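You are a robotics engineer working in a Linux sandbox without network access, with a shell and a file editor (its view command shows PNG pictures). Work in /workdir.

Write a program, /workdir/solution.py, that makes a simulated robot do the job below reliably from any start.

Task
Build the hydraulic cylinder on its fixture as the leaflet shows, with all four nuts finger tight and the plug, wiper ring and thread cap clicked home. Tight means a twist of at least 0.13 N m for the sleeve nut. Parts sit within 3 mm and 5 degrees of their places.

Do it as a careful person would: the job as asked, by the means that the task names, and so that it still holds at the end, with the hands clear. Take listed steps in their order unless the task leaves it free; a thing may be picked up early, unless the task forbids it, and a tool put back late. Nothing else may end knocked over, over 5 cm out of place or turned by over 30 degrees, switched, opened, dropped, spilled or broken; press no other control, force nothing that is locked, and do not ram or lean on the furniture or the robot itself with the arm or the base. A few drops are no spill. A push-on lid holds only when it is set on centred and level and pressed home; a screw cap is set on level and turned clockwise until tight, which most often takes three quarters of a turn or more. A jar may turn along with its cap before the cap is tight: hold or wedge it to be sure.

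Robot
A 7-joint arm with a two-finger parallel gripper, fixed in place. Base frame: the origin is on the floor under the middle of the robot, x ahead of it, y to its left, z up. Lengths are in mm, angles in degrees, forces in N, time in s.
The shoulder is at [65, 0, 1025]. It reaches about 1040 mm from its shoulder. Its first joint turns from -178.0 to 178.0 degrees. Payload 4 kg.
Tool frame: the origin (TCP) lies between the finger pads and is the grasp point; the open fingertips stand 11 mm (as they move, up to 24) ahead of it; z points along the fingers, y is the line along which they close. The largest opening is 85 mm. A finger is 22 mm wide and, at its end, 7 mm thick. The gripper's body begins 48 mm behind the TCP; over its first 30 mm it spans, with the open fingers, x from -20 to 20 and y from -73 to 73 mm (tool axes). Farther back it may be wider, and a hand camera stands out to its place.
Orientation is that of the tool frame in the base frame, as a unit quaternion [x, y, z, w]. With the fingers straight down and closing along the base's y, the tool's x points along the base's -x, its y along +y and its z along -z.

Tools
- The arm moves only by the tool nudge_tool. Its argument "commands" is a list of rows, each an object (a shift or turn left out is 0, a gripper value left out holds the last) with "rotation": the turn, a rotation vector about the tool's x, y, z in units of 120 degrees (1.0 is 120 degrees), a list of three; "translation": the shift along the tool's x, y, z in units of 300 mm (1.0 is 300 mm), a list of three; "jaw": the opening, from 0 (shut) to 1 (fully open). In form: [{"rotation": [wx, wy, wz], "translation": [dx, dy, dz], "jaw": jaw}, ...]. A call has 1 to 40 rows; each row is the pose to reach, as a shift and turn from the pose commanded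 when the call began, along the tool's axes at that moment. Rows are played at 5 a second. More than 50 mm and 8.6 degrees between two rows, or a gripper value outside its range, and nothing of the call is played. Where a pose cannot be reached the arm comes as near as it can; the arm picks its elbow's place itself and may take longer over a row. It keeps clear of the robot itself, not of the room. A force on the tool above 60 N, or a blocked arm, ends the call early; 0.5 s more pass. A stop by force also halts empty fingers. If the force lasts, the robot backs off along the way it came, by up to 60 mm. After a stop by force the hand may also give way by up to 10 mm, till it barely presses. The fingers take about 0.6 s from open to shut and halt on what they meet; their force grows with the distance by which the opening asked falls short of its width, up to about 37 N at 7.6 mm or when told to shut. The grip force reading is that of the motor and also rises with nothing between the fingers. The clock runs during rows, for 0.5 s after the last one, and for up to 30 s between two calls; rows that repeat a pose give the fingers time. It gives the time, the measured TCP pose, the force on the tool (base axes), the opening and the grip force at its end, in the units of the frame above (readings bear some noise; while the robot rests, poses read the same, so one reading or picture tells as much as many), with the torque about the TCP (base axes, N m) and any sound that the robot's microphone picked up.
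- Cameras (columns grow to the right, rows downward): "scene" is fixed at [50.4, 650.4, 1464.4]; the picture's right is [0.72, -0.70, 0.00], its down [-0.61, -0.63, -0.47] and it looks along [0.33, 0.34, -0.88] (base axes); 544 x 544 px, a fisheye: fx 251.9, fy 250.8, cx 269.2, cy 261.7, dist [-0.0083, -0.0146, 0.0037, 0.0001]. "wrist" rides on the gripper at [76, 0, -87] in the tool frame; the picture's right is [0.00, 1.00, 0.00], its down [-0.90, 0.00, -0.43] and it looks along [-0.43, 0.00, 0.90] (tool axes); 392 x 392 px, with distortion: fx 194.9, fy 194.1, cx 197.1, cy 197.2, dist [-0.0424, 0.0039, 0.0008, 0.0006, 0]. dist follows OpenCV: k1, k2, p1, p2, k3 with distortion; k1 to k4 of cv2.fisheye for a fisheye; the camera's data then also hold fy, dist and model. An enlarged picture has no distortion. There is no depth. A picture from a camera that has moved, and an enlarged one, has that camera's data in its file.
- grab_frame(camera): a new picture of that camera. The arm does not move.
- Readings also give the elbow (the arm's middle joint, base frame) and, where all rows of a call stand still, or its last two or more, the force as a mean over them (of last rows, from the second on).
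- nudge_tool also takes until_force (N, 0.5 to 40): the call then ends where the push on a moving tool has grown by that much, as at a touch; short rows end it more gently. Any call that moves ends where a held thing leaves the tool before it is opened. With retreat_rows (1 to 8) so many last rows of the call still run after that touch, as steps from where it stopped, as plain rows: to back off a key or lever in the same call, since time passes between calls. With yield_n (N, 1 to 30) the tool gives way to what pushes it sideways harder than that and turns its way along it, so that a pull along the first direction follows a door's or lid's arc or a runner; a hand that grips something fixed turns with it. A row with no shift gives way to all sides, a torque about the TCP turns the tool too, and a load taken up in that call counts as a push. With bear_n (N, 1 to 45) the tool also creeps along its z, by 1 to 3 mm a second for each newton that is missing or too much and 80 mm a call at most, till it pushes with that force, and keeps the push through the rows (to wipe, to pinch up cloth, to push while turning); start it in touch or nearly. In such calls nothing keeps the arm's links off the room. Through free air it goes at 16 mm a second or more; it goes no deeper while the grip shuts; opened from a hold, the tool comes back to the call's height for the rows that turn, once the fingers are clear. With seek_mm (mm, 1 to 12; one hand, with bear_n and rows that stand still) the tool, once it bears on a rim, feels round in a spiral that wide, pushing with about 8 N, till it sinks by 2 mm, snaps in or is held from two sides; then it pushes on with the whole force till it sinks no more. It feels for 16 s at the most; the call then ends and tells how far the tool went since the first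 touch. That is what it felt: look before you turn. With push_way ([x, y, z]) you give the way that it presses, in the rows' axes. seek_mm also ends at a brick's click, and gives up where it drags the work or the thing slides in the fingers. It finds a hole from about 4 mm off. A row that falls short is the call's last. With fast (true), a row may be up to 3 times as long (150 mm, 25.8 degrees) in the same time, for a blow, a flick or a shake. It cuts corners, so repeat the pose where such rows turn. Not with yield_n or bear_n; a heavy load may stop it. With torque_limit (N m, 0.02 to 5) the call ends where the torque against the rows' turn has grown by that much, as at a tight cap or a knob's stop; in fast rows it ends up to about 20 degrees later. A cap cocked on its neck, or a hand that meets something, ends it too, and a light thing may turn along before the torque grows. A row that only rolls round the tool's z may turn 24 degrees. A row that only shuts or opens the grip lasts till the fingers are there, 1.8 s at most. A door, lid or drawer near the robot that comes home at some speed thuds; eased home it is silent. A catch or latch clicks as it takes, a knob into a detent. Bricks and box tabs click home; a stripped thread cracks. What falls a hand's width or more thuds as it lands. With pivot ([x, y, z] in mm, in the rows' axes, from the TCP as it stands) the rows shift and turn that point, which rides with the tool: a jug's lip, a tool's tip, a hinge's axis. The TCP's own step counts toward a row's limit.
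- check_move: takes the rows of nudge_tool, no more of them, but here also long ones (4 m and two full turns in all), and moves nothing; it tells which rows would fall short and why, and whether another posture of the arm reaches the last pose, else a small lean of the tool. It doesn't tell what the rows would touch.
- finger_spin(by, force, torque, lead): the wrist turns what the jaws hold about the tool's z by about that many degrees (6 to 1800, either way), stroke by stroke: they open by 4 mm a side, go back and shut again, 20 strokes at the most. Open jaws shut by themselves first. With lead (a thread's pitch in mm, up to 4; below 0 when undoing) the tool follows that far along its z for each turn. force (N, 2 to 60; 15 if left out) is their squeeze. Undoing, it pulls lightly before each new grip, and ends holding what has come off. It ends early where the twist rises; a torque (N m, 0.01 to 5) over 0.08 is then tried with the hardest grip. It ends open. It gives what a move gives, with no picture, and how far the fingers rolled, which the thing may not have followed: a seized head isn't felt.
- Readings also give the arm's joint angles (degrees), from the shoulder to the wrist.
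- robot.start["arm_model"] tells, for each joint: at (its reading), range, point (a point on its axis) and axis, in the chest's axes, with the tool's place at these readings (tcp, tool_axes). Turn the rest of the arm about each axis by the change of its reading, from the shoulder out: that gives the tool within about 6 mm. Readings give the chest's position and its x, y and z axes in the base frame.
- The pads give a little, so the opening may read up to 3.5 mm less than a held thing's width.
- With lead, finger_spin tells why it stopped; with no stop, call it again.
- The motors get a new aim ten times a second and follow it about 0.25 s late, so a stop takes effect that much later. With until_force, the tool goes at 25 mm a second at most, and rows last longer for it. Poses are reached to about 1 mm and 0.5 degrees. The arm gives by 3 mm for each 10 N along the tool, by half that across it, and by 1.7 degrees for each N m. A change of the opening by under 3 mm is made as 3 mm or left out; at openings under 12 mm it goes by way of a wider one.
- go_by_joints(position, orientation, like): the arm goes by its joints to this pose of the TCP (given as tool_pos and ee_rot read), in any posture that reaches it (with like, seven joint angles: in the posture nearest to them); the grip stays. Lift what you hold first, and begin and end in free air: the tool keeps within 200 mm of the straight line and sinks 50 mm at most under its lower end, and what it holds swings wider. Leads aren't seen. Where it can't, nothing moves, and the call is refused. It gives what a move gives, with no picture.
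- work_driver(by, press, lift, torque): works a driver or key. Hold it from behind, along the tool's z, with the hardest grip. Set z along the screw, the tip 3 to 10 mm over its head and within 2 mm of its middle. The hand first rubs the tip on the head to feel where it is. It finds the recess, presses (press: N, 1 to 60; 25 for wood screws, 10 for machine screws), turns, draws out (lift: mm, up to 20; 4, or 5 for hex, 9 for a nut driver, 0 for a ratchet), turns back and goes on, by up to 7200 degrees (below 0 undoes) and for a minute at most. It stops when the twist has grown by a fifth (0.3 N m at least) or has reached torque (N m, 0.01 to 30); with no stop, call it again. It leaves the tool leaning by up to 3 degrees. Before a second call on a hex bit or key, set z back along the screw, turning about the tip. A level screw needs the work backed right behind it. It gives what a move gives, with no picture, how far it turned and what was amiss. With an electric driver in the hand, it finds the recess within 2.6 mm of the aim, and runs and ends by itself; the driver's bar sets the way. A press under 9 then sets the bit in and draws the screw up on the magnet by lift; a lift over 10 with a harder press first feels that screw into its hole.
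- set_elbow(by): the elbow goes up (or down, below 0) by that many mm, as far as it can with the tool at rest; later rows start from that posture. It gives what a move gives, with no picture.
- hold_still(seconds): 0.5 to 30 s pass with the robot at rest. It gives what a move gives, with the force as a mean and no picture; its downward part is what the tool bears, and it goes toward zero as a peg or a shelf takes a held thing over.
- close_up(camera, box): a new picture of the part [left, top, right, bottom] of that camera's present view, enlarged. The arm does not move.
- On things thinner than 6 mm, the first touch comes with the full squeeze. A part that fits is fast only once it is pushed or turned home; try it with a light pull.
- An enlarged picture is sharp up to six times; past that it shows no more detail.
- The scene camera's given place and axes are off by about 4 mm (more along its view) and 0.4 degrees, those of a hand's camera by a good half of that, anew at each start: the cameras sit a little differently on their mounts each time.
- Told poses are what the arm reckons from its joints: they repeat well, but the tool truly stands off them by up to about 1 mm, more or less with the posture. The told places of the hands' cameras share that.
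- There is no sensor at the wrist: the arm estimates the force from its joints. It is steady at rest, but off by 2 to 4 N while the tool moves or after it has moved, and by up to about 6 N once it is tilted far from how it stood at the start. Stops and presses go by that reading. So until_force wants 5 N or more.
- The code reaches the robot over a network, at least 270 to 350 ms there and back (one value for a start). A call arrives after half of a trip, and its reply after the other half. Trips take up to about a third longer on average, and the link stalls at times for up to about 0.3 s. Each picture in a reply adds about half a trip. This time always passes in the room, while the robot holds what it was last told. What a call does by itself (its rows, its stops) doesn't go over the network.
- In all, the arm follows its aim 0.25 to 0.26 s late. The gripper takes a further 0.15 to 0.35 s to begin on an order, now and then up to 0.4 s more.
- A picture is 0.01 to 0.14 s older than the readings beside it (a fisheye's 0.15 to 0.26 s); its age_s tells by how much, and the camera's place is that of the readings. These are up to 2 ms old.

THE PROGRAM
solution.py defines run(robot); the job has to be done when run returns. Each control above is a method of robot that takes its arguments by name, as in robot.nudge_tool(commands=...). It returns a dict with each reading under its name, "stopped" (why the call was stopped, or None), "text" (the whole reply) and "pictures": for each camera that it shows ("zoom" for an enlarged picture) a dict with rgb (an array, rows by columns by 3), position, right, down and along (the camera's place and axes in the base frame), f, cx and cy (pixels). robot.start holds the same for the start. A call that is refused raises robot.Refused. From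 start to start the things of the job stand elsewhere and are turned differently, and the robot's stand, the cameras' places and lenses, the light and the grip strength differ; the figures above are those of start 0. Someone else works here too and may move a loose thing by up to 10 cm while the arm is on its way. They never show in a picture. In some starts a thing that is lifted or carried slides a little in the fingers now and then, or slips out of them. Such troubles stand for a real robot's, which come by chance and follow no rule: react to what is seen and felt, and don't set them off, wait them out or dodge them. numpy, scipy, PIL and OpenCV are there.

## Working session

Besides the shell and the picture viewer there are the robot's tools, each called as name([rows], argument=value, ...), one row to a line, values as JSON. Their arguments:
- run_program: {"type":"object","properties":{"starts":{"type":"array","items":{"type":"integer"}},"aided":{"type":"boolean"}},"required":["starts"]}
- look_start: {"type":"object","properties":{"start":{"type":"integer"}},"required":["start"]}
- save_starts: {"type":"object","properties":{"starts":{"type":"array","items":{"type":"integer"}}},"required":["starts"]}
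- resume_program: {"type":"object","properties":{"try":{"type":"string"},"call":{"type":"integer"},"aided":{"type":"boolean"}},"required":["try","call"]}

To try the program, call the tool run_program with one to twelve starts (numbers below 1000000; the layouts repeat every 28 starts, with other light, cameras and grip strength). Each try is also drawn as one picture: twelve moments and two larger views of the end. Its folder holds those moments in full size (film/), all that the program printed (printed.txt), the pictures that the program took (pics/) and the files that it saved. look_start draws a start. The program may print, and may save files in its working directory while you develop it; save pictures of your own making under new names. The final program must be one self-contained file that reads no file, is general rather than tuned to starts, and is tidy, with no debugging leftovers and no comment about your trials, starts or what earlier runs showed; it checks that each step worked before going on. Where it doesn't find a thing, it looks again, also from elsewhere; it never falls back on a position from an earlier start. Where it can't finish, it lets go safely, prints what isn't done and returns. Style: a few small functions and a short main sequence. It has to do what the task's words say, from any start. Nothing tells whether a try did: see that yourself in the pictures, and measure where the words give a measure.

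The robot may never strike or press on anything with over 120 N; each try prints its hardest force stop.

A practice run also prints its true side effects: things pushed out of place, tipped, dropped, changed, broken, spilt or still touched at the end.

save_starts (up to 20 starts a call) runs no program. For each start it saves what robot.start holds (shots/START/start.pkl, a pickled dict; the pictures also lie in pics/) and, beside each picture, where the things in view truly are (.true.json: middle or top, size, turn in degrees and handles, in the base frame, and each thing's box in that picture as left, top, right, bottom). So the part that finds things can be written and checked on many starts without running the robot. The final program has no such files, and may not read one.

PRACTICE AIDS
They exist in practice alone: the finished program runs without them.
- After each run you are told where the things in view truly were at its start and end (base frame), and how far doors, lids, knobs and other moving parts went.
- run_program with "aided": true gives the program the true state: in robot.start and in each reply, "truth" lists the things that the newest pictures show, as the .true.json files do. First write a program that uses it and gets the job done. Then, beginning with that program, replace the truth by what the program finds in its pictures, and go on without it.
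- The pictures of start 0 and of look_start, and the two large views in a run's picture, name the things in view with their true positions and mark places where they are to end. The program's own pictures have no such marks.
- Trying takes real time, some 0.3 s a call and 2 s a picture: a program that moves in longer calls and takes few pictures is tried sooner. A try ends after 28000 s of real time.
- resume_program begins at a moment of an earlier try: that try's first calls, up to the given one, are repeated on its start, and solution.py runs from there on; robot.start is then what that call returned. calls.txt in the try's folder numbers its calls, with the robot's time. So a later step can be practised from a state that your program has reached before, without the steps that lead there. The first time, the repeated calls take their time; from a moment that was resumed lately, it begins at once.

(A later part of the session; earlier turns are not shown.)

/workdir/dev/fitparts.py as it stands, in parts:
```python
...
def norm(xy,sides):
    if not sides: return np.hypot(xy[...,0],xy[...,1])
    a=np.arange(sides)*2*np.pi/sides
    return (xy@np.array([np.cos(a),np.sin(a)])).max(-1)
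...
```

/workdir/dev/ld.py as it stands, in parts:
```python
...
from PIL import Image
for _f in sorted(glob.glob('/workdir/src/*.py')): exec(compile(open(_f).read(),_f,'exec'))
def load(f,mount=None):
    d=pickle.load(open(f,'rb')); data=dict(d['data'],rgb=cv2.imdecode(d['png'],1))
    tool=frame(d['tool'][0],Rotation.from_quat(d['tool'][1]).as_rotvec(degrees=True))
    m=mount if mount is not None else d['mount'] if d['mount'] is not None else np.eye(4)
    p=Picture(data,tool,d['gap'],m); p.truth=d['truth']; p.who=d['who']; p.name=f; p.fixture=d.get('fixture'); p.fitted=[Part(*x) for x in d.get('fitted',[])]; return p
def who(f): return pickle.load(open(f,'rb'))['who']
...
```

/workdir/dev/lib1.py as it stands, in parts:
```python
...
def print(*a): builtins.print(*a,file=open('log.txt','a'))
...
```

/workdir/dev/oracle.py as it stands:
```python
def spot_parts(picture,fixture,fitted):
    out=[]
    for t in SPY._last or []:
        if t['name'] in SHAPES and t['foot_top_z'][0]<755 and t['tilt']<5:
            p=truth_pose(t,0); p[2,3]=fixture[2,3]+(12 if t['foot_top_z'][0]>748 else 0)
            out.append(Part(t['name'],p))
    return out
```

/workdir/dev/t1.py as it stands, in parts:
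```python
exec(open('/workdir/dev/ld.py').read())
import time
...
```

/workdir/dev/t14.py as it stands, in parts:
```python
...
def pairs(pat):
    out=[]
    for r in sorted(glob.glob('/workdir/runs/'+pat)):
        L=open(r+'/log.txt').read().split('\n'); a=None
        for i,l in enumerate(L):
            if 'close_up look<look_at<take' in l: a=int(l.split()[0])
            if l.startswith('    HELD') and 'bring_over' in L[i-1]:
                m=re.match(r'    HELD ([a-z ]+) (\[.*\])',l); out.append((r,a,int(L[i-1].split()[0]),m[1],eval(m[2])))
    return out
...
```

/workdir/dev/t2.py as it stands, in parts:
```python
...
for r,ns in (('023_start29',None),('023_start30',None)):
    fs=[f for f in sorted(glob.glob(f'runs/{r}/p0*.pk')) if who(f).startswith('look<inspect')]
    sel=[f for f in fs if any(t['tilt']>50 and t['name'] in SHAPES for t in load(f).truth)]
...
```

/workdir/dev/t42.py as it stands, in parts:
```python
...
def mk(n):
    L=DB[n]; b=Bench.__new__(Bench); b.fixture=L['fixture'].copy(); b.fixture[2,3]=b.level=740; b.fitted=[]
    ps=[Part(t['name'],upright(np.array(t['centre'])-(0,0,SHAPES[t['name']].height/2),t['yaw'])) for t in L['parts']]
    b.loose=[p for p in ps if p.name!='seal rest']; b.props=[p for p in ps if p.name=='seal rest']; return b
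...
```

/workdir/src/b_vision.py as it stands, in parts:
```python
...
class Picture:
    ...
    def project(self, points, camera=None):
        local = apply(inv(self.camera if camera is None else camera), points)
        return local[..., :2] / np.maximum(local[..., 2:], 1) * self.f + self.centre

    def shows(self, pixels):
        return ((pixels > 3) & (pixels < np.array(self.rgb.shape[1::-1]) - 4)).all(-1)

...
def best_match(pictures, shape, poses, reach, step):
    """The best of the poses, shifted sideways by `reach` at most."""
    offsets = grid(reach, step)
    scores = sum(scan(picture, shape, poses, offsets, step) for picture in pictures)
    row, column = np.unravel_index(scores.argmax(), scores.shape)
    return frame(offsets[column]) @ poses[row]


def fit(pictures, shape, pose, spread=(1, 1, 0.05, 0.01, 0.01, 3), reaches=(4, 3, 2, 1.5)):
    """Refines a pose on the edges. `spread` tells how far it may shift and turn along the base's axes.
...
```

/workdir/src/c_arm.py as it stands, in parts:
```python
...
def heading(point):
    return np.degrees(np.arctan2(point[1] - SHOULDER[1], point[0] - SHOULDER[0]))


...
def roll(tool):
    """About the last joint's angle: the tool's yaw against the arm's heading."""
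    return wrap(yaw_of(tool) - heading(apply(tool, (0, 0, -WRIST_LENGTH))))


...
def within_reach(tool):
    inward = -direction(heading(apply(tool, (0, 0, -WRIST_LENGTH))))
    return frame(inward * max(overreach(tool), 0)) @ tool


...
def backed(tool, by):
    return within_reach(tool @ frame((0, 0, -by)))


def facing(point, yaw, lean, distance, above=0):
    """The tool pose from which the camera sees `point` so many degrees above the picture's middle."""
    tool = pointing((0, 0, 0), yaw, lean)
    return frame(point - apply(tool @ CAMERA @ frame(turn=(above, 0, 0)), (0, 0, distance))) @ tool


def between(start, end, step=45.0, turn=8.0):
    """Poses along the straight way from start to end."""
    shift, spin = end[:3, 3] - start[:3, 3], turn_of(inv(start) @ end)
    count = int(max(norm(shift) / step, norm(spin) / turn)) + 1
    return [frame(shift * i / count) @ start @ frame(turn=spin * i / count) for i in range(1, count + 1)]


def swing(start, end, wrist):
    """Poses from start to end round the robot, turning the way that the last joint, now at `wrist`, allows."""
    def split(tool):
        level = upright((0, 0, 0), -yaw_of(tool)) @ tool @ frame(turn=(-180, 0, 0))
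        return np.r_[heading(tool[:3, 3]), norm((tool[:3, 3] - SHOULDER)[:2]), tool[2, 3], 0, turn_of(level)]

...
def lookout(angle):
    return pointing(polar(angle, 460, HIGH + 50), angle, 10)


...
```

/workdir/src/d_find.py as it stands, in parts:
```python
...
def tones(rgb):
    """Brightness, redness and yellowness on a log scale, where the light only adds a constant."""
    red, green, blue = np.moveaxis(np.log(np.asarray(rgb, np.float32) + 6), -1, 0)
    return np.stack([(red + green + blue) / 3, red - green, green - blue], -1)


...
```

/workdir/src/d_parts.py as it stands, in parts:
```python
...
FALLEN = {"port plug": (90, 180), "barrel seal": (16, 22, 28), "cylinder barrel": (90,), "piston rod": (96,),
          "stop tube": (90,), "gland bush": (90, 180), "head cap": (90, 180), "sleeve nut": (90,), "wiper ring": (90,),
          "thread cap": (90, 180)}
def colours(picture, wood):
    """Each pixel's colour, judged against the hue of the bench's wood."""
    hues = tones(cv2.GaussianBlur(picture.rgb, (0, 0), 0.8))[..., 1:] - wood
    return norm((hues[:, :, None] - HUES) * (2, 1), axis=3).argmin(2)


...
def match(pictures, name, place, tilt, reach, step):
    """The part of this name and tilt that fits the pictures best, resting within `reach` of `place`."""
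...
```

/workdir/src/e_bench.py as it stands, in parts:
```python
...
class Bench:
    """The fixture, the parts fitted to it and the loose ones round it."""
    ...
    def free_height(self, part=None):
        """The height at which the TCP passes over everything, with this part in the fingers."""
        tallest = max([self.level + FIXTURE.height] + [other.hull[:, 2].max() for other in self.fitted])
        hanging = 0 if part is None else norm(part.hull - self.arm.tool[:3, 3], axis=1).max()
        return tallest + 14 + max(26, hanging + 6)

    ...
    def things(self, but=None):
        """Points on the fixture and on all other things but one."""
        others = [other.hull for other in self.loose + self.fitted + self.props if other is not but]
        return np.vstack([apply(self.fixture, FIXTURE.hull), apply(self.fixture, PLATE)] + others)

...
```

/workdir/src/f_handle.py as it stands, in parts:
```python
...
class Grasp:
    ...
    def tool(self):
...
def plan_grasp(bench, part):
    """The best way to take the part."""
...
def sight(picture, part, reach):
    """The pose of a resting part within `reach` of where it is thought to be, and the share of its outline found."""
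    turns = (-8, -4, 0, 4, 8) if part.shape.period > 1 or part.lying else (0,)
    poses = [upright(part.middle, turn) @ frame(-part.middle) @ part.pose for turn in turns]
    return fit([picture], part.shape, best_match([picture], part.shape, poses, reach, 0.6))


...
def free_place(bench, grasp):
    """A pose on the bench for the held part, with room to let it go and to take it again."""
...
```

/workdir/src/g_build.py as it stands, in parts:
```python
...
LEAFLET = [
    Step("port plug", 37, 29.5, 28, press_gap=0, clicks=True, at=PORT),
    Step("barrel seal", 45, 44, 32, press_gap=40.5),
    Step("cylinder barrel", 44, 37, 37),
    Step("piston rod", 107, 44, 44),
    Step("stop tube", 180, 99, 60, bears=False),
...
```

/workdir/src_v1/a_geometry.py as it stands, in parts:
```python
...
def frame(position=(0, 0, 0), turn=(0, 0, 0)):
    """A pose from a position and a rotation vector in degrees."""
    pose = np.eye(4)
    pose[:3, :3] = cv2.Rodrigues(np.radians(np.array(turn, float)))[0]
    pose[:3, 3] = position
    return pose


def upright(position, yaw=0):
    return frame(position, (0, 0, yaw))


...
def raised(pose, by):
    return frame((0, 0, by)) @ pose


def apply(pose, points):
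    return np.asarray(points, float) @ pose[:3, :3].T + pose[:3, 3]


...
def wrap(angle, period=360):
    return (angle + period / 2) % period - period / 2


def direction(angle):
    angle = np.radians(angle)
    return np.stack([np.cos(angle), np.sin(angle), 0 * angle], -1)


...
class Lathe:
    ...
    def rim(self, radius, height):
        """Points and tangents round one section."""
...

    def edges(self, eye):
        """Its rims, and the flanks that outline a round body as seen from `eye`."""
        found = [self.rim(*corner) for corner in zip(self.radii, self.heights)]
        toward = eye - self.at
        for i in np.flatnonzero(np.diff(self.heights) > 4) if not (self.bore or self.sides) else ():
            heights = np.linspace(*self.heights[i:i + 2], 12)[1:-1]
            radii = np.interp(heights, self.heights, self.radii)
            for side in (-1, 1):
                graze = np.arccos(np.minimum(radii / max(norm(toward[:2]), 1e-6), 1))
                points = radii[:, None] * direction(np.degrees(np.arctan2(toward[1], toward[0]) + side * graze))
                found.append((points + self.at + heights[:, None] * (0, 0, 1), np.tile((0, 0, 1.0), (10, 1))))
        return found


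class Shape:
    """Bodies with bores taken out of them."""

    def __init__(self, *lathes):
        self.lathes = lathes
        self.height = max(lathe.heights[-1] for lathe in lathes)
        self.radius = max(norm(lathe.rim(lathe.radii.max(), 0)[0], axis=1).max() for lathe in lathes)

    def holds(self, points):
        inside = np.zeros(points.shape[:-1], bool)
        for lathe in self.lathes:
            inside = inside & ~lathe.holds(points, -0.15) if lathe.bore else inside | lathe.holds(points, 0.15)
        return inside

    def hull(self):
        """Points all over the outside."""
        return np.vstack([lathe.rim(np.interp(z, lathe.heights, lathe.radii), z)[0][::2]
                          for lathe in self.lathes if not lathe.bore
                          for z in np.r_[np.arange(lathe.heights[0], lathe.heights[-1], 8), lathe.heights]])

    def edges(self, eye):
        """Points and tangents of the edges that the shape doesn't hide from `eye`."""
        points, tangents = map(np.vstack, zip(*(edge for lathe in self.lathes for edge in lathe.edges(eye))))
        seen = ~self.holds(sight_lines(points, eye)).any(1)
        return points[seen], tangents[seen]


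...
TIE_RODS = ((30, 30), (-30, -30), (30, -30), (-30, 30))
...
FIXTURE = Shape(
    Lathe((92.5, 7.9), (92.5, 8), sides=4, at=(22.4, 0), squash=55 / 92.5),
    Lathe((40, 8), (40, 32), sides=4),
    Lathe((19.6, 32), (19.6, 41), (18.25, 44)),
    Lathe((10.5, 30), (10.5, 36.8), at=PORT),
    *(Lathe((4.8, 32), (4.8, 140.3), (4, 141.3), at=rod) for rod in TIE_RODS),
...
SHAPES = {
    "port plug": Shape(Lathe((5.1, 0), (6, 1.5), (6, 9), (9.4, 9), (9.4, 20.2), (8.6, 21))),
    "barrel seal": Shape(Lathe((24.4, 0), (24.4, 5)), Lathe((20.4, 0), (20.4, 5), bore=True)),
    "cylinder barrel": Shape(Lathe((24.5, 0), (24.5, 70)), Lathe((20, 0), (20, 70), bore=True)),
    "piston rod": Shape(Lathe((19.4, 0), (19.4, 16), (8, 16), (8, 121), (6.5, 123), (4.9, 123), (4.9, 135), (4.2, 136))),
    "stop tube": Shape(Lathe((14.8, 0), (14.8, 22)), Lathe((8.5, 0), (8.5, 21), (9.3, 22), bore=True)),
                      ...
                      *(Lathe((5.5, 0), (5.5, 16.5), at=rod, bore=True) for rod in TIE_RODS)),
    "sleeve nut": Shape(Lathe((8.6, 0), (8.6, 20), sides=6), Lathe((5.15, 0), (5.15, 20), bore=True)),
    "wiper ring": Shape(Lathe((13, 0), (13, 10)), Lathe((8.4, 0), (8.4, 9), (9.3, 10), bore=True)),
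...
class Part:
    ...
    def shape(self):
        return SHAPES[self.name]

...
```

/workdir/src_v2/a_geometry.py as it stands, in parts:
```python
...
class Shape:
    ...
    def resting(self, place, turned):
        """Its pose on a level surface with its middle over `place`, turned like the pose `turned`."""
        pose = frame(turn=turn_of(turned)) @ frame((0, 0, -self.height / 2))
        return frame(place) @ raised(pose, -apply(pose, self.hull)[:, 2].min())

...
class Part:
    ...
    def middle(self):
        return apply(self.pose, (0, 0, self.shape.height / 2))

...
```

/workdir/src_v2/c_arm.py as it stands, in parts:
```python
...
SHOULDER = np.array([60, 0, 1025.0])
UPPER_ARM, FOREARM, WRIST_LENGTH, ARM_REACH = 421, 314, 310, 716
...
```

View /workdir/dev/m27.png

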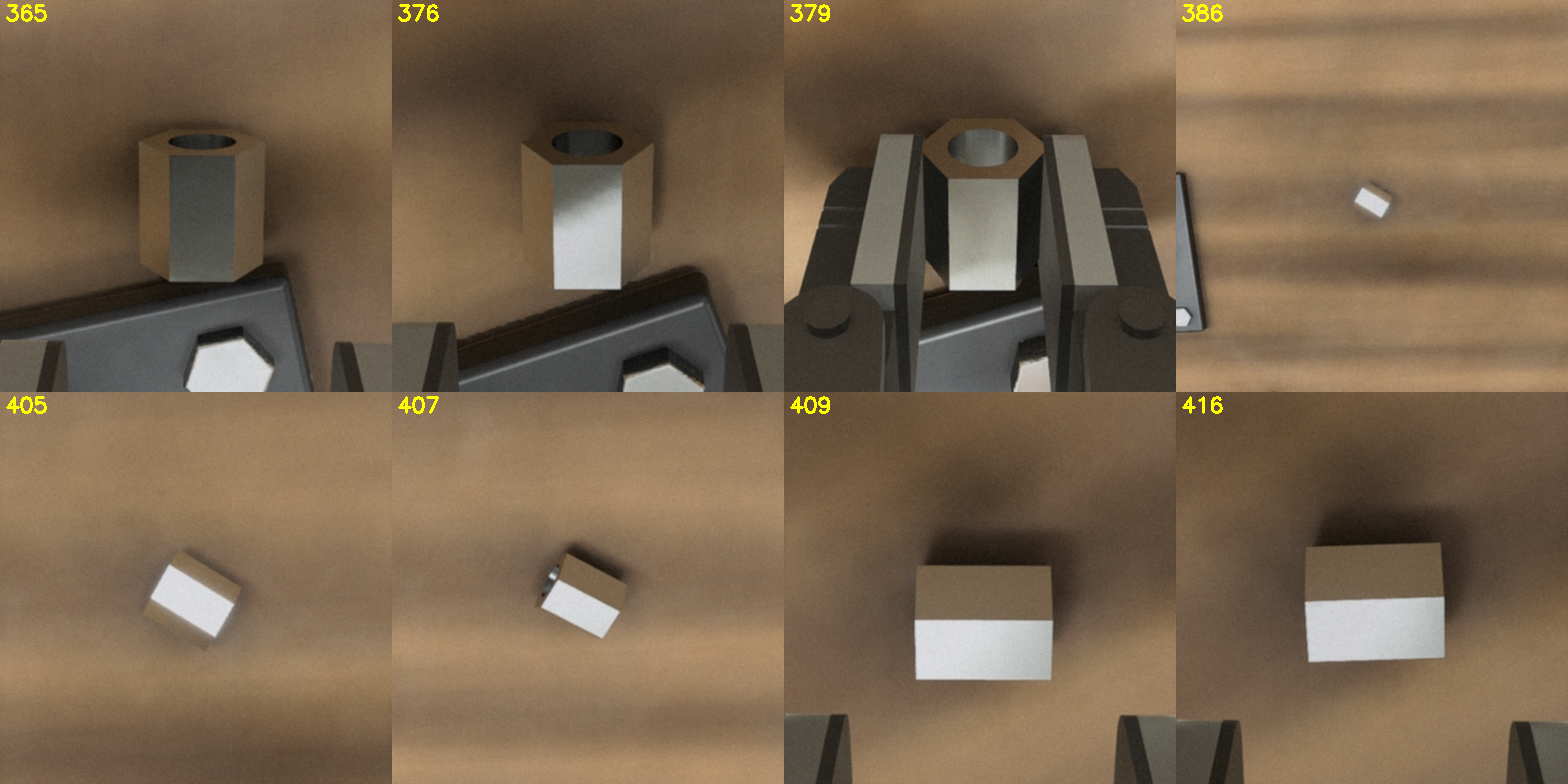

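```bash
cd /workdir && nproc && ls runs/*/p*.pk | wc -l && cp -r src /tmp/src_old && python3 - <<'E'
p='src/a_geometry.py'; s=open(p).read()
old=s[s.index('    def edges(self, eye):\n        """Its rims'):s.index('class Shape:')]
new='''    def edges(self, eye):
        """Its rims, the corners of a hexagon, and the flanks that outline a round body as seen from `eye`."""
        found = [self.rim(*corner) for corner in zip(self.radii, self.heights)]
        x, y, _ = eye - self.at
        for i in np.flatnonzero(np.diff(self.heights) > 4) if not self.bore and self.sides in (0, 6) else ():
            low, high = self.heights[i:i + 2]
            heights = np.linspace(low, high, 12 if self.sides else int(np.clip(high - low, 6, 24)))[1:-1]
            radii = np.interp(heights, self.heights, self.radii)
            if self.sides:
                angles, radii = range(30, 360, 60), radii / np.cos(np.pi / 6)
            else:
                graze = np.arccos(np.minimum(radii / max(np.hypot(x, y), 1e-6), 1))
                angles = np.degrees(np.arctan2(y, x) + np.array([-graze, graze]))
            for angle in angles:
                points = radii[:, None] * direction(angle) + self.at + heights[:, None] * (0, 0, 1)
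                found.append((points, np.tile((0, 0, 1.0), (len(heights), 1))))
        return found


'''
open(p,'w').write(s.replace(old,new))
E
cat > dev/t46.py <<'E'
import sys,os
os.environ['OMP_NUM_THREADS']='1'
src=open('/workdir/dev/ld.py').read()
if sys.argv[1]=='old': src=src.replace('/workdir/src/','/tmp/src_old/')
exec(src)
cv2.setNumThreads(1)
from multiprocessing import Pool
def one(run):
    fs=sorted(glob.glob(run+'/p*.pk')); out=[]
    ws=[who(f) for f in fs]
    rng=np.random.default_rng(0)
    for i,(f,w) in enumerate(zip(fs,ws)):
        kind='measure' if w.startswith('look<look_at<measure') and i+1<len(fs) and ws[i+1]==w else 'locate' if w.startswith('look<look_at<locate') else 'take' if w.startswith('look<look_at<take') else None
        if not kind: continue
        p=load(f)
        if not p.truth: break
        ts=sorted([t for t in p.truth if t['name'] in SHAPES],key=lambda t:norm(p.project(np.array(t['centre']))-196))
        if not ts or ts[0]['name']!='sleeve nut' or norm(p.project(np.array(ts[0]['centre']))-196)>90: continue
        t=ts[0]; c=np.array(t['centre']); level=p.fixture[2,3]; sh=SHAPES['sleeve nut']
        if kind=='measure':
            ps=[p,load(fs[i+1])]; o=rng.uniform(-3,3,2)
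            ms=[match(ps,'sleeve nut',(*(c[:2]+o),level),tilt,14,1) for tilt in (0,90)]
            k=int(30<t['tilt']<150)
            out.append((kind,f,k,ms[k].score,ms[1-k].score,norm((ms[k].middle-c)[:2]),wrap(ms[k].yaw-t['yaw'],60) if t['tilt']<5 else ms[k].yaw))
        elif kind=='take' and t['tilt']<3:
            part=Part('sleeve nut',upright((*(c[:2]+rng.uniform(-1,1,2)),level),t['yaw']+rng.uniform(-3,3)))
            pose,share=sight(p,part,6); part.pose=pose
            out.append((kind,f,0,share,0,norm((part.middle-c)[:2]),wrap(part.yaw-t['yaw'],60)))
        elif kind=='locate' and t['tilt']<3 and c[2]>860:
            rod=min(TIE_RODS,key=lambda r:norm(apply(p.fixture,(*r,142))-c))
            part=Part('sleeve nut',p.fixture@upright((*rod,132))); p.others=p.fitted
            guesses=[raised(part.pose,h)@upright((0,0,0),turn) for h in range(-1,12) for turn in range(0,60,6)]
            pose,share=fit([p],sh,best_match([p],sh,guesses,1.3,0.6),(0.5,0.5,1,0.1,0.1,3)); part.pose=pose
            out.append((kind,f,0,share,0,abs(part.middle[2]-c[2]),wrap(part.yaw-t['yaw'],60)))
    return out
runs=sorted(r for r in glob.glob('/workdir/runs/0*') if int(r.split('/')[-1][:3])>=29)
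with Pool(os.cpu_count()) as P: res=[x for o in P.map(one,runs,1) for x in o]
pickle.dump(res,open(f'/tmp/nut_{sys.argv[1]}.pk','wb'))
for kind,k in (('measure',0),('measure',1),('take',0),('locate',0)):
    a=np.array([r[3:] for r in res if r[0]==kind and r[2]==k])
    if len(a): print(kind,k,len(a),'score',np.percentile(a[:,0],(0,2,10,50)).round(2),'margin',np.percentile(a[:,0]-a[:,1],(0,2,10,50)).round(2),'err',np.percentile(a[:,2],(50,90,98,100)).round(1),'yaw',np.percentile(abs(a[:,3]),(50,90,98,100)).round(1))
E
time python3 dev/t46.py old; time python3 dev/t46.py new
```

```text
2
6413
measure 0 74 score [0.46 0.48 0.58 0.79] margin [0.06 0.14 0.28 0.49] err [0.8 1.3 1.8 2. ] yaw [ 0.5  1.2  2.  26.4]
measure 1 9 score [0.25 0.28 0.37 0.66] margin [0.01 0.04 0.14 0.49] err [1.2 2.5 4.7 5.3] yaw [119.  167.2 167.9 168. ]
take 0 146 score [0.62 0.7  0.76 0.85] margin [0.62 0.7  0.76 0.85] err [0.8 1.3 1.8 1.8] yaw [0.3 0.6 0.8 1.2]
locate 0 150 score [0.45 0.55 0.6  0.72] margin [0.45 0.55 0.6  0.72] err [1.  1.8 2.7 3.7] yaw [0.3 0.6 0.7 0.9]
measure 0 74 score [0.33 0.4  0.54 0.73] margin [0.   0.11 0.31 0.49] err [0.7 1.3 1.8 2. ] yaw [ 0.6  2.2 16.7 28.6]
measure 1 9 score [0.62 0.64 0.69 0.73] margin [0.43 0.43 0.45 0.5 ] err [1.  1.2 1.4 1.5] yaw [ 57.5 160.9 166.5 168. ]
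take 0 146 score [0.56 0.61 0.66 0.78] margin [0.56 0.61 0.66 0.78] err [0.8 1.3 1.8 1.8] yaw [0.3 0.6 0.9 1.9]
locate 0 150 score [0.54 0.57 0.63 0.75] margin [0.54 0.57 0.63 0.75] err [1.2 1.8 2.2 4. ] yaw [0.3 0.6 0.8 1.2]
real	0m48.920s
user	1m29.621s
sys	0m1.813s

real	1m5.772s
user	2m2.504s
sys	0m1.460s
```

```bash
cd /workdir && python3 - <<'E'
p='src/a_geometry.py'; s=open(p).read()
s=s.replace('''"""Its rims, the corners of a hexagon, and the flanks that outline a round body as seen from `eye`."""''','''"""As seen from `eye`: its rims, a round body's flanks and, in a view from the side, a hexagon's corners."""''')
s=s.replace('''        x, y, _ = eye - self.at
        for i in np.flatnonzero(np.diff(self.heights) > 4) if not self.bore and self.sides in (0, 6) else ():
''','''        x, y, z = eye - self.at
        lengthwise = self.sides == 6 and np.hypot(x, y) > abs(z) or not (self.sides or self.bore)
        for i in np.flatnonzero(np.diff(self.heights) > 4) if lengthwise else ():
''')
open(p,'w').write(s)
E
python3 dev/t46.py new
cat > dev/t47.py <<'E'
import sys,os
src=open('/workdir/dev/ld.py').read()
if sys.argv[1]=='old': src=src.replace('/workdir/src/','/tmp/src_old/')
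exec(src)
def DBG(name,tilt,score,overlap):
    if name=='sleeve nut': D.append((tilt,round(float(score),2),round(float(overlap),2)))
for f in sorted(glob.glob('/workdir/runs/0[34]*/p*.pk')):
    d=pickle.load(open(f,'rb'))
    if not d['who'].startswith('look<inspect') or not d['truth']: continue
    ts=[t for t in d['truth'] if t['name']=='sleeve nut' and 30<t['tilt']<150]
    if not ts: continue
    p=load(f)
    if not p.shows(p.project(np.array(ts[0]['centre']))) or p.fixture is None: continue
    b=Bench.__new__(Bench); b.fixture=p.fixture; b.level=p.fixture[2,3]; b.fitted=p.fitted
    D=[]
    found=spot_parts(p,colours(p,np.median(tones(p.rgb.reshape(-1,3)),0)[1:]),b,'sleeve nut')
    print(f[14:],[(q.name,round(q.tilt),round(float(q.score),2),round(norm(q.middle-ts[0]['centre']))) for q in found if norm(q.middle-ts[0]['centre'])<40],D[-4:])
E
python3 dev/t47.py old | cut -c1-200; python3 dev/t47.py new | cut -c1-200
```

```text
measure 0 74 score [0.46 0.48 0.58 0.79] margin [0.15 0.21 0.33 0.55] err [0.8 1.3 1.8 2. ] yaw [ 0.5  1.2  2.  26.4]
measure 1 9 score [0.62 0.64 0.69 0.73] margin [0.41 0.42 0.47 0.53] err [1.  1.2 1.4 1.5] yaw [ 57.5 160.9 166.5 168. ]
take 0 146 score [0.62 0.7  0.76 0.85] margin [0.62 0.7  0.76 0.85] err [0.8 1.3 1.8 1.8] yaw [0.3 0.6 0.8 1.2]
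locate 0 150 score [0.45 0.55 0.6  0.72] margin [0.45 0.55 0.6  0.72] err [1.  1.8 2.7 3.7] yaw [0.3 0.6 0.7 0.9]
031_start69/p0207.pk [('sleeve nut', 90, 0.38, 34), ('sleeve nut', 90, 0.28, 2)] [(0, 0.16, 0.01), (90, 0.71, 0.0), (0, 0.22, 0.03), (90, 0.6, 0.1)]
031_start69/p0209.pk [('sleeve nut', 90, 0.67, 5)] [(0, 0.95, 0.84), (90, 0.5, 0.66), (0, 0.29, 0.67), (90, 0.84, 0.64)]
031_start69/p0224.pk [('sleeve nut', 90, 0.53, 5)] [(0, 0.39, 0.21), (90, 0.55, 0.06), (0, 0.3, 0.65), (90, 0.74, 0.52)]
031_start69/p0253.pk [('sleeve nut', 90, 0.47, 6)] [(0, 0.26, 0.0), (90, 0.64, 0.0), (0, 0.3, 0.0), (90, 0.57, 0.03)]
031_start69/p0259.pk [('sleeve nut', 90, 0.59, 5)] [(0, 0.3, 0.18), (90, 0.54, 0.05), (0, 0.4, 0.67), (90, 0.81, 0.53)]
031_start69/p0274.pk [('sleeve nut', 90, 0.45, 2)] [(0, 0.33, 0.22), (90, 0.47, 0.27), (0, 0.42, 0.48), (90, 0.66, 0.45)]
031_start69/p0276.pk [('sleeve nut', 90, 0.36, 4)] [(0, 0.41, 0.0), (90, 0.42, 0.06), (0, 0.49, 0.01), (90, 0.8, 0.07)]
031_start69/p0288.pk [('sleeve nut', 90, 0.54, 6)] [(0, 0.28, 0.18), (90, 0.57, 0.05), (0, 0.34, 0.64), (90, 0.73, 0.55)]
031_start69/p0290.pk [('sleeve nut', 90, 0.57, 2)] [(0, 0.87, 0.88), (90, 0.54, 0.6), (0, 0.55, 0.37), (90, 0.8, 0.5)]
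031_start69/p0304.pk [('sleeve nut', 90, 0.44, 2)] [(0, 0.33, 0.2), (90, 0.62, 0.05), (0, 0.44, 0.48), (90, 0.62, 0.5)]
031_start69/p0306.pk [('sleeve nut', 90, 0.46, 4)] [(0, 0.93, 0.73), (90, 0.63, 0.52), (0, 0.67, 0.29), (90, 0.59, 0.27)]
043_start27/p0295.pk [] [(0, 0.31, 0.44), (90, 0.65, 0.02), (0, 0.89, 0.69), (90, 0.45, 0.37)]
043_start27/p0297.pk [('sleeve nut', 90, 0.41, 2)] [(0, 0.37, 0.69), (90, 0.53, 0.61), (0, 0.98, 0.88), (90, 0.57, 0.73)]
043_start27/p0339.pk [('sleeve nut', 90, 0.27, 5)] [(0, 0.98, 0.85), (90, 0.42, 0.56), (0, 0.3, 0.0), (90, 0.45, 0.38)]
043_start27/p0360.pk [('sleeve nut', 90, 0.29, 3)] [(0, 0.33, 0.62), (90, 0.4, 0.53)]
043_start27/p0371.pk [('sleeve nut', 90, 0.55, 5)] [(0, 0.33, 0.44), (90, 0.75, 0.53)]
043_start27/p0386.pk [] [(0, 0.28, 0.51), (90, 0.74, 0.06)]
043_start27/p0392.pk [('sleeve nut', 90, 0.35, 3)] [(0, 0.41, 0.32), (90, 0.54, 0.43), (0, 0.54, 0.59), (90, 0.71, 0.4)]
043_start27/p0396.pk [] [(0, 0.52, 0.3), (90, 0.8, 0.31)]
043_start27/p0398.pk [('sleeve nut', 90, 0.59, 6)] [(0, 0.39, 0.22), (90, 0.71, 0.26), (0, 0.32, 0.67), (90, 0.81, 0.53)]
043_start27/p0404.pk [('sleeve nut', 90, 0.33, 4)] [(0, 0.34, 0.63), (90, 0.47, 0.51)]
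043_start27/p0411.pk [('sleeve nut', 90, 0.54, 6)] [(0, 0.32, 0.64), (90, 0.74, 0.54)]
043_start27/p0418.pk [('sleeve nut', 90, 0.55, 6)] [(0, 0.31, 0.62), (90, 0.75, 0.54)]
043_start27/p0426.pk [] [(0, 0.44, 0.44), (90, 0.61, 0.29), (0, 0.38, 0.52), (90, 0.79, 0.64)]
043_start27/p0428.pk [('sleeve nut', 90, 0.42, 1)] [(0, 0.26, 0.23), (90, 0.79, 0.28), (0, 0.33, 0.62), (90, 0.55, 0.57)]
043_start27/p0434.pk [('sleeve nut', 90, 0.54, 6)] [(0, 0.31, 0.61), (90, 0.74, 0.54)]
043_start27/p0445.pk [] [(0, 0.44, 0.34), (90, 0.82, 0.63), (0, 0.55, 0.59), (90, 0.61, 0.37)]
043_start27/p0454.pk [('sleeve nut', 90, 0.34, 4)] [(0, 0.41, 0.23), (90, 0.79, 0.27), (0, 0.37, 0.61), (90, 0.45, 0.57)]
043_start27/p0462.pk [] [(0, 0.32, 0.61), (90, 0.36, 0.54)]
043_start27/p0478.pk [('sleeve nut', 90, 0.53, 6)] [(0, 0.33, 0.48), (90, 0.74, 0.51)]
031_start69/p0207.pk [('sleeve nut', 90, 0.39, 31), ('sleeve nut', 90, 0.63, 1)] [(0, 0.22, 0.08), (90, 0.4, 0.09), (0, 0.16, 0.01), (90, 0.31, 0.0)]
031_start69/p0209.pk [('sleeve nut', 90, 0.73, 1)] [(0, 0.95, 0.84), (90, 0.39, 0.69), (0, 0.29, 0.67), (90, 0.85, 0.73)]
031_start69/p0224.pk [('sleeve nut', 90, 0.64, 1)] [(0, 0.39, 0.21), (90, 0.34, 0.05), (0, 0.3, 0.65), (90, 0.82, 0.62)]
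031_start69/p0253.pk [('sleeve nut', 90, 0.57, 1)] [(0, 0.39, 0.0), (90, 0.38, 0.01), (0, 0.36, 0.41), (90, 0.84, 0.46)]
031_start69/p0259.pk [('sleeve nut', 90, 0.45, 6)] [(0, 0.3, 0.18), (90, 0.5, 0.05), (0, 0.4, 0.67), (90, 0.62, 0.53)]
031_start69/p0274.pk [('sleeve nut', 90, 0.58, 1)] [(0, 0.33, 0.22), (90, 0.36, 0.27), (0, 0.42, 0.48), (90, 0.75, 0.6)]
031_start69/p0276.pk [('sleeve nut', 90, 0.48, 1)] [(0, 0.41, 0.0), (90, 0.51, 0.07), (0, 0.49, 0.01), (90, 0.42, 0.12)]
031_start69/p0288.pk [('sleeve nut', 90, 0.42, 6)] [(0, 0.28, 0.18), (90, 0.54, 0.25), (0, 0.34, 0.64), (90, 0.58, 0.53)]
031_start69/p0290.pk [('sleeve nut', 90, 0.59, 2)] [(0, 0.87, 0.88), (90, 0.47, 0.69), (0, 0.55, 0.37), (90, 0.85, 0.49)]
031_start69/p0304.pk [('sleeve nut', 90, 0.65, 1)] [(0, 0.33, 0.2), (90, 0.32, 0.27), (0, 0.44, 0.48), (90, 0.84, 0.59)]
031_start69/p0306.pk [('sleeve nut', 90, 0.46, 1)] [(0, 0.93, 0.73), (90, 0.55, 0.66), (0, 0.67, 0.29), (90, 0.53, 0.15)]
043_start27/p0295.pk [('sleeve nut', 90, 0.64, 1)] [(0, 0.31, 0.44), (90, 0.85, 0.56), (0, 0.89, 0.69), (90, 0.45, 0.69)]
043_start27/p0297.pk [('sleeve nut', 90, 0.67, 1)] [(0, 0.37, 0.69), (90, 0.78, 0.74), (0, 0.98, 0.88), (90, 0.51, 0.76)]
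043_start27/p0339.pk [('sleeve nut', 90, 0.59, 1)] [(0, 0.98, 0.85), (90, 0.46, 0.75), (0, 0.3, 0.0), (90, 0.82, 0.51)]
043_start27/p0360.pk [('sleeve nut', 90, 0.67, 1)] [(0, 0.33, 0.62), (90, 0.89, 0.57)]
043_start27/p0371.pk [('sleeve nut', 90, 0.62, 2)] [(0, 0.33, 0.44), (90, 0.82, 0.57)]
043_start27/p0386.pk [('sleeve nut', 90, 0.58, 1)] [(0, 0.28, 0.51), (90, 0.75, 0.59)]
043_start27/p0392.pk [('sleeve nut', 90, 0.56, 2)] [(0, 0.41, 0.32), (90, 0.77, 0.53), (0, 0.54, 0.59), (90, 0.61, 0.42)]
043_start27/p0396.pk [] [(0, 0.52, 0.3), (90, 0.79, 0.31)]
043_start27/p0398.pk [('sleeve nut', 90, 0.52, 1)] [(0, 0.39, 0.22), (90, 0.58, 0.26), (0, 0.32, 0.67), (90, 0.64, 0.65)]
043_start27/p0404.pk [('sleeve nut', 90, 0.63, 1)] [(0, 0.34, 0.63), (90, 0.83, 0.59)]
043_start27/p0411.pk [('sleeve nut', 90, 0.54, 1)] [(0, 0.32, 0.64), (90, 0.7, 0.59)]
043_start27/p0418.pk [('sleeve nut', 90, 0.56, 2)] [(0, 0.31, 0.62), (90, 0.72, 0.61)]
043_start27/p0426.pk [] [(0, 0.44, 0.44), (90, 0.44, 0.38), (0, 0.38, 0.52), (90, 0.65, 0.69)]
043_start27/p0428.pk [('sleeve nut', 90, 0.63, 2)] [(0, 0.26, 0.23), (90, 0.6, 0.27), (0, 0.33, 0.62), (90, 0.76, 0.69)]
043_start27/p0434.pk [('sleeve nut', 90, 0.39, 6)] [(0, 0.31, 0.61), (90, 0.53, 0.54)]
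043_start27/p0445.pk [] [(0, 0.44, 0.34), (90, 0.85, 0.57), (0, 0.55, 0.59), (90, 0.49, 0.42)]
043_start27/p0454.pk [('sleeve nut', 90, 0.53, 2)] [(0, 0.41, 0.23), (90, 0.69, 0.26), (0, 0.37, 0.61), (90, 0.66, 0.66)]
043_start27/p0462.pk [('sleeve nut', 90, 0.61, 1)] [(0, 0.32, 0.61), (90, 0.79, 0.59)]
043_start27/p0478.pk [('sleeve nut', 90, 0.62, 1)] [(0, 0.33, 0.48), (90, 0.81, 0.59)]
```

```bash
cd /workdir && cat dev/t44.py; echo ------; cat dev/t45.py
```

```text
import sys; sys.argv=sys.argv[:1]+['no']
exec(open('/workdir/dev/t42.py').read())
print(len(PLATE),PLATE.min(0),PLATE.max(0))
def room(p,pts,yaw,lean,lift,extra):
    g=Grasp(p,GRIPS[p.name][0],yaw,lean); t=raised(g.tool(),lift)
    class G: hover=g.hover; opening=g.width+extra
    return clearance(t,G,pts)
rng=np.random.default_rng(0); R=[]
cases=[(23,(-58.5,74),101+45)]
while len(cases)<26:
    q=rng.uniform((-120,-105),(165,105)); d=np.maximum(abs(q-(22.4,0))-(92.5,55),0)
    if 11<norm(d)<32: cases.append((int(rng.integers(28)),q,rng.uniform(0,60)))
for n,q,yaw in cases:
    b=mk(n); p=Part('sleeve nut',b.fixture@upright((*q,0),yaw)); b.loose=[p]; b.props=[]
    b.fitted=[Part(s.name,b.fixture@upright((*s.at,s.seat))) for s in LEAFLET[:10]]; pts=b.obstacles(p,p.middle)
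    pts=pts[np.unique((pts/4).round(),axis=0,return_index=True)[1]]
    T={(y,l,f,e):room(p,pts,y,l,f,e) for y in range(0,360,15) if y%60 for l in range(0,57,8) for f,e in((0,13),(4,13),(4,8))}
    best=lambda c:max(v for k,v in T.items() if c(*k))
    r=[best(lambda y,l,f,e:y%60==30 and l<=40 and f==0),best(lambda y,l,f,e:l<=40 and f==0),best(lambda y,l,f,e:l<=48 and f==0),best(lambda y,l,f,e:l<=48 and e==13),best(lambda y,l,f,e:l<=48),max(T.values())]
    print(n,np.round(q).astype(int),np.round(r).astype(int),max(T,key=T.get),flush=True)
------
import sys; sys.argv=sys.argv[:1]+['no']
exec(open('/workdir/dev/t42.py').read())
b=mk(14); p=[q for q in b.loose if q.name=='wiper ring'][0]
b.loose=[q for q in b.loose if q.name in('wiper ring','thread cap')]
b.fitted=[Part(s.name,b.fixture@upright((*s.at,s.seat))) for s in LEAFLET[:11]]
pts=b.obstacles(p,p.middle); print('heading',heading(p.middle),'fixture yaw',yaw_of(b.fixture),'r',norm((p.middle-SHOULDER)[:2]))
def detail(g):
    tool=g.tool(); back=backed(tool,g.hover); boxes=hand_boxes(g.opening); out=[]
    for pose in [back, raised(back, 50)] + [raised(tool, h) for h in (0, 45, 90, 135)]:
        local = apply(inv(within_reach(pose)), pts)[:, None]
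        o = np.maximum(boxes[:, 0] - local, local - boxes[:, 1]); d=norm(np.maximum(o, 0), axis=2) + np.minimum(o.max(2), 0)
        i,j=np.unravel_index(d.argmin(),d.shape); out.append(f"{d.min():.0f}:b{j}{apply(inv(b.fixture),pts[i]).round().astype(int).tolist()}".replace(' ',''))
    return out
R=sorted(((clearance(g.tool(),g,pts),i,g) for i,g in enumerate(grasps(p))),key=lambda x:-x[0])[:6]
for r,_,g in R: print(round(r,1),'turn',round(wrap(p.yaw+g.yaw-heading(p.middle))),g.lean,g.lift,detail(g))
print('turn ',*[f'{l:4d}' for l in range(-48,57,8)])
for yaw in range(0,360,15):
    row=[clearance(Grasp(p,25.7,yaw,l).tool(),Grasp(p,25.7,yaw,l),pts) for l in range(-48,57,8)]
    if max(row)>-8: print(f"{wrap(p.yaw+yaw-heading(p.middle)):4.0f} ",*[f'{r:4.0f}' for r in row])
```

```bash
cd /workdir && cat > dev/t48.py <<'E'
import sys,os; os.environ['OMP_NUM_THREADS']='1'; os.environ['OPENBLAS_NUM_THREADS']='1'; N=int(sys.argv[1]); sys.argv=sys.argv[:1]+['no']
exec(open('/workdir/dev/t42.py').read())
import time
from multiprocessing import Pool
def j6(tool):
    wrist = apply(tool, (0, 0, -WRIST_LENGTH)); span = norm(wrist - SHOULDER)
    pitch = (np.arcsin((SHOULDER[2] - wrist[2]) / span) + np.arccos((FOREARM ** 2 + span ** 2 - UPPER_ARM ** 2) / (2 * FOREARM * span)))
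    forearm = upright(wrist, heading(wrist)) @ frame(turn=(0, np.degrees(pitch), 0))
    return np.degrees(np.arccos((inv(forearm) @ tool)[0, 2]))
def trav(a,b,height):
    up, over = (within_reach(raised(pose, max(height - pose[2, 3], 0))) for pose in (a,b))
    return max(map(j6,[up]+swing(up,over,roll(a))+between(over,b)))
def one(seed):
    rng=np.random.default_rng(seed); n=int(rng.integers(28)); k=int(rng.choice([0,2,3,4,5,6,7,10,11,11,12,12])); name=LEAFLET[k].name
    b=mk(n); b.known_spots=[apply(b.fixture,FIXTURE.hull)]+[p.middle for p in b.loose]
    for s in LEAFLET[:k+1]:
        last=next(p for p in b.loose if p.name==s.name); b.loose.remove(last)
    b.fitted=[Part(s.name,b.fixture@upright((*s.at,s.seat))) for s in LEAFLET[:k]]
    tilt=rng.choice(FALLEN[name]+((180,) if name=='wiper ring' else ()))
    for _ in range(200):
        spot=last.middle+(b.fixture[:3,3]-last.middle)*rng.uniform(0,.6)+rng.normal(0,15,3); spot[2]=740
        p=Part(name,last.shape.resting(spot,upright((0,0,0),rng.uniform(0,360))@frame(turn=(0,tilt,0))))
        if cKDTree(b.things()[:,:2]).query(p.hull[:,:2])[0].min()>8: break
    b.loose.append(p)
    class A: tool=lookout(heading(p.middle))
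    b.arm=A; log=[]; worst=0; t0=time.time()
    try:
        for i in range(8):
            g=plan_grasp(b,p); worst=max(worst,trav(A.tool,backed(g.tool(),g.hover),b.free_height()))
            g.held=inv(g.tool())@p.pose; A.tool=within_reach(raised(g.tool(),60)); b.loose.remove(p); p.pose=A.tool@g.held
            log.append((round(p.tilt),g.lean,round(g.swivel)))
            if g.ready and not g.swivel: break
            place=free_place(b,g); worst=max(worst,trav(A.tool,raised(place,20)@inv(g.held),b.free_height(p)))
            t=backed(place@inv(g.held),60); p.pose=place; b.loose.append(p)
            A.tool=facing(p.middle,heading(p.middle),10,330,14); worst=max(worst,trav(t,A.tool,b.free_height()))
        else: log.append('LOOP')
    except Failed as e: log.append(str(e))
    return seed,n,name,apply(inv(b.fixture),spot)[:2].round().tolist(),round(worst),log,round(time.time()-t0)
with Pool(2) as P:
    for r in P.imap(one,range(N)): print(*r,flush=True)
E
timeout 560 python3 dev/t48.py 90 > /tmp/t48.txt 2>&1; cut -c1-170 /tmp/t48.txt
```

```text
0 23 sleeve nut [158.0, 115.0] 109 [(90, 0, 0), (90, -40, 90), (0, 0, 0)] 0
1 13 sleeve nut [152.0, 18.0] 108 [(90, 50, -90), (0, 0, 0)] 0
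2 23 stop tube [-287.0, -4.0] 108 [(90, 8, 0), (90, 50, -90), (0, 0, 0)] 0
3 22 cylinder barrel [-121.0, 52.0] 96 [(90, 0, 0), (90, 50, -90), (0, 0, 0)] 0
4 20 thread cap [172.0, -24.0] 99 [(180, 50, -90), (90, 50, -90), (0, 0, 0)] 0
5 18 wiper ring [267.0, 18.0] 95 [(90, 0, 0), (90, 50, -90), (0, 0, 0)] 0
6 12 sleeve nut [146.0, -2.0] 103 [(90, 0, 0), (90, 50, -90), (0, 0, 0)] 0
7 26 sleeve nut [64.0, -99.0] 88 [(90, 50, -90), (0, 0, 0)] 0
8 20 stop tube [3.0, -91.0] 97 [(90, 40, 0), (90, 50, -90), (0, 0, 0)] 1
9 11 thread cap [184.0, 99.0] 107 [(180, 50, -90), (90, 50, -90), (0, 0, 0)] 0
10 21 thread cap [139.0, 59.0] 100 [(90, 24, 0), (90, 50, -90), (0, 0, 0)] 1
11 3 cylinder barrel [-264.0, -6.0] 102 [(90, -40, 90), (0, 0, 0)] 0
12 17 stop tube [-169.0, 2.0] 106 [(90, 0, 0), (90, -40, 90), (0, 0, 0)] 0
13 25 thread cap [3.0, -77.0] 102 [(180, 50, -90), (90, 50, -90), (0, 0, 0)] 1
14 4 wiper ring [205.0, -3.0] 100 [(180, 50, -90), (90, -40, 90), (0, 0, 0)] 0
15 26 wiper ring [49.0, 89.0] 105 [(180, -40, 90), (90, -40, 90), (0, 0, 0)] 4
16 15 sleeve nut [115.0, -114.0] 92 [(90, 0, 0), (90, 50, -90), (0, 0, 0)] 0
17 20 thread cap [149.0, -40.0] 97 [(90, 0, 0), (90, 50, -90), (0, 0, 0)] 0
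18 25 gland bush [-185.0, 111.0] 108 [(90, 8, 0), (90, 50, -90), (0, 0, 0)] 1
19 16 head cap [-72.0, 125.0] 110 [(90, 8, 0), (90, 50, -90), (0, 0, 0)] 0
20 24 stop tube [1.0, -109.0] 102 [(90, 0, 0), (90, -40, 90), (0, 0, 0)] 0
21 8 wiper ring [107.0, -99.0] 97 [(90, 0, 0), (90, 50, -90), (0, 0, 0)] 0
22 21 gland bush [-331.0, -79.0] 95 [(180, 50, -90), (90, 50, -90), (0, 0, 0)] 0
23 1 wiper ring [181.0, 109.0] 110 [(90, 16, 0), (90, 50, -90), (0, 0, 0)] 0
24 10 stop tube [10.0, -133.0] 100 [(90, 0, 0), (90, 50, -90), (0, 0, 0)] 0
25 14 cylinder barrel [-303.0, -81.0] 108 [(90, 0, 0), (90, 50, -90), (0, 0, 0)] 0
26 24 head cap [112.0, -131.0] 102 [(180, -40, 90), (90, 50, -90), (0, 0, 0)] 0
27 0 wiper ring [-118.0, -9.0] 108 [(90, 0, 0), (90, 50, -90), (0, 0, 0)] 0
28 18 thread cap [184.0, -59.0] 108 [(90, 0, 0), (90, 50, -90), (0, 0, 0)] 0
29 26 port plug [194.0, 79.0] 106 [(180, -40, 90), (90, -40, 90), (0, 0, 0)] 0
30 2 piston rod [-268.0, -39.0] 93 [(96, -40, 96), (0, 0, 0)] 0
31 15 thread cap [55.0, 106.0] 100 [(90, 40, 0), (90, 0, 0), (90, 50, -90), (0, 0, 0)] 5
32 24 cylinder barrel [-113.0, 20.0] 103 [(90, 0, 0), (90, 50, -90), (0, 0, 0)] 0
33 24 head cap [87.0, -149.0] 100 [(90, 50, -90), (0, 0, 0)] 0
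34 1 port plug [133.0, 14.0] 100 [(90, 24, 0), (90, 50, -90), (0, 0, 0)] 1
35 2 gland bush [-92.0, 87.0] 110 [(180, 0, 0), (180, 50, -90), (90, 50, -90), (0, 0, 0)] 0
36 10 piston rod [-158.0, 120.0] 102 [(96, 50, -96), (0, 0, 0)] 0
37 4 wiper ring [382.0, 70.0] 101 [(180, 50, -90), (90, 50, -90), (0, 0, 0)] 0
38 6 head cap [-108.0, 33.0] 99 [(90, 16, 0), (90, 50, -90), (0, 0, 0)] 0
39 27 sleeve nut [47.0, -87.0] 108 [(90, 24, 0), (90, -40, 90), (0, 0, 0)] 2
40 15 wiper ring [143.0, -23.0] 98 [(90, 24, 0), (90, 50, -90), (0, 0, 0)] 1
41 18 thread cap [232.0, -120.0] 108 [(180, 50, -90), (90, 50, -90), (0, 0, 0)] 0
42 2 wiper ring [195.0, -38.0] 104 [(180, -40, 90), (90, -40, 90), (0, 0, 0)] 1
43 14 sleeve nut [197.0, -143.0] 104 [(90, 0, 0), (90, 50, -90), (0, 0, 0)] 0
44 18 cylinder barrel [-234.0, 75.0] 93 [(90, 0, 0), (90, 50, -90), (0, 0, 0)] 3
45 25 sleeve nut [126.0, 152.0] 100 [(90, -40, 90), (0, 0, 0)] 0
46 14 thread cap [69.0, -102.0] 104 [(90, 8, 0), (90, 50, -90), (0, 0, 0)] 0
47 2 wiper ring [239.0, -77.0] 101 [(180, 50, -90), (90, 50, -90), (0, 0, 0)] 1
48 3 gland bush [-140.0, 97.0] 108 [(90, 0, 0), (90, 50, -90), (0, 0, 0)] 0
49 1 gland bush [-106.0, 63.0] 110 [(180, 0, 0), (180, 50, -90), (90, 50, -90), (0, 0, 0)] 0
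50 21 wiper ring [249.0, -116.0] 102 [(180, -40, 90), (90, -40, 90), (0, 0, 0)] 0
51 10 thread cap [88.0, -89.0] 105 [(180, 50, -90), (90, -40, 90), (0, 0, 0)] 0
52 27 sleeve nut [50.0, 85.0] 0 ['there is no room to take the sleeve nut'] 1
53 21 port plug [137.0, 42.0] 93 [(180, -40, 90), (90, 50, -90), (0, 0, 0)] 0
54 8 piston rod [-247.0, -28.0] 91 [(96, 50, -96), (0, 0, 0)] 0
55 26 wiper ring [98.0, 106.0] 102 [(180, 50, -90), (90, 50, -90), (0, 0, 0)] 1
56 10 wiper ring [153.0, -25.0] 80 [(90, 0, 0), (90, 50, -90), (0, 0, 0)] 0
57 1 wiper ring [126.0, 85.0] 109 [(180, 8, 0), (180, 50, -90), (90, 50, -90), (0, 0, 0)] 1
58 14 stop tube [-173.0, 21.0] 109 [(90, 0, 0), (90, 50, -90), (0, 0, 0)] 0
59 22 sleeve nut [120.0, -77.0] 93 [(90, 0, 0), (90, 50, -90), (0, 0, 0)] 0
60 4 stop tube [-18.0, -103.0] 83 [(90, 0, 0), (90, 50, -90), (0, 0, 0)] 0
61 11 gland bush [-152.0, 2.0] 102 [(180, 50, -90), (90, 50, -90), (0, 0, 0)] 1
62 12 sleeve nut [67.0, 80.0] 104 [(90, 24, 0), (90, -40, 90), (0, 0, 0)] 2
63 12 sleeve nut [144.0, -32.0] 103 [(90, 32, 0), (90, 0, 0), (90, 50, -90), (0, 0, 0)] 4
64 14 thread cap [48.0, -91.0] 104 [(180, 50, -90), (90, 50, -90), (0, 0, 0)] 0
65 4 port plug [38.0, 162.0] 105 [(180, 50, -90), (90, 50, -90), (0, 0, 0)] 0
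66 26 thread cap [367.0, 14.0] 99 [(90, 0, 0), (90, -40, 90), (0, 0, 0)] 0
67 21 gland bush [-248.0, -57.0] 95 [(180, 50, -90), (90, 50, -90), (0, 0, 0)] 0
68 13 head cap [194.0, -68.0] 109 [(180, 50, -90), (90, -40, 90), (0, 0, 0)] 0
69 1 sleeve nut [229.0, 26.0] 112 [(90, -40, 90), (0, 0, 0)] 0
70 18 gland bush [-293.0, -41.0] 98 [(90, 0, 0), (90, 50, -90), (0, 0, 0)] 0
71 26 stop tube [-93.0, -119.0] 101 [(90, 0, 0), (90, 50, -90), (0, 0, 0)] 0
72 26 thread cap [325.0, 3.0] 99 [(180, 50, -90), (90, -40, 90), (0, 0, 0)] 0
73 22 head cap [362.0, 83.0] 97 [(180, 50, -90), (90, -40, 90), (0, 0, 0)] 0
74 5 thread cap [139.0, -18.0] 103 [(90, 0, 0), (90, -40, 90), (0, 0, 0)] 0
75 18 piston rod [-102.0, 78.0] 113 [(96, 50, -96), (0, 0, 0)] 0
76 15 wiper ring [162.0, -10.0] 98 [(90, 0, 0), (90, 50, -90), (0, 0, 0)] 0
77 1 wiper ring [171.0, 109.0] 109 [(180, 50, -90), (90, -40, 90), (0, 0, 0)] 1
78 20 head cap [159.0, 77.0] 99 [(90, 0, 0), (90, 50, -90), (0, 0, 0)] 0
79 2 thread cap [161.0, 81.0] 93 [(180, 50, -90), (90, 50, -90), (0, 0, 0)] 1
80 25 wiper ring [385.0, -109.0] 0 ['there is no room to take the wiper ring'] 0
81 1 head cap [13.0, 145.0] 108 [(90, 16, 0), (90, 50, -90), (0, 0, 0)] 0
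82 20 thread cap [182.0, -26.0] 99 [(180, 50, -90), (90, 50, -90), (0, 0, 0)] 0
83 20 stop tube [-29.0, -108.0] 97 [(90, 0, 0), (90, 50, -90), (0, 0, 0)] 0
84 18 wiper ring [207.0, 11.0] 95 [(90, 0, 0), (90, 50, -90), (0, 0, 0)] 0
85 19 port plug [251.0, -25.0] 92 [(180, 50, -90), (90, 50, -90), (0, 0, 0)] 4
86 26 sleeve nut [110.0, -154.0] 89 [(90, 0, 0), (90, 50, -90), (0, 0, 0)] 0
87 17 sleeve nut [150.0, 7.0] 106 [(90, 0, 0), (90, -40, 90), (0, 0, 0)] 0
88 14 piston rod [-127.0, 35.0] 113 [(96, 0, 0), (96, 50, -96), (0, 0, 0)] 0
89 24 sleeve nut [150.0, 126.0] 100 [(90, 0, 0), (90, 50, -90), (0, 0, 0)] 0
```

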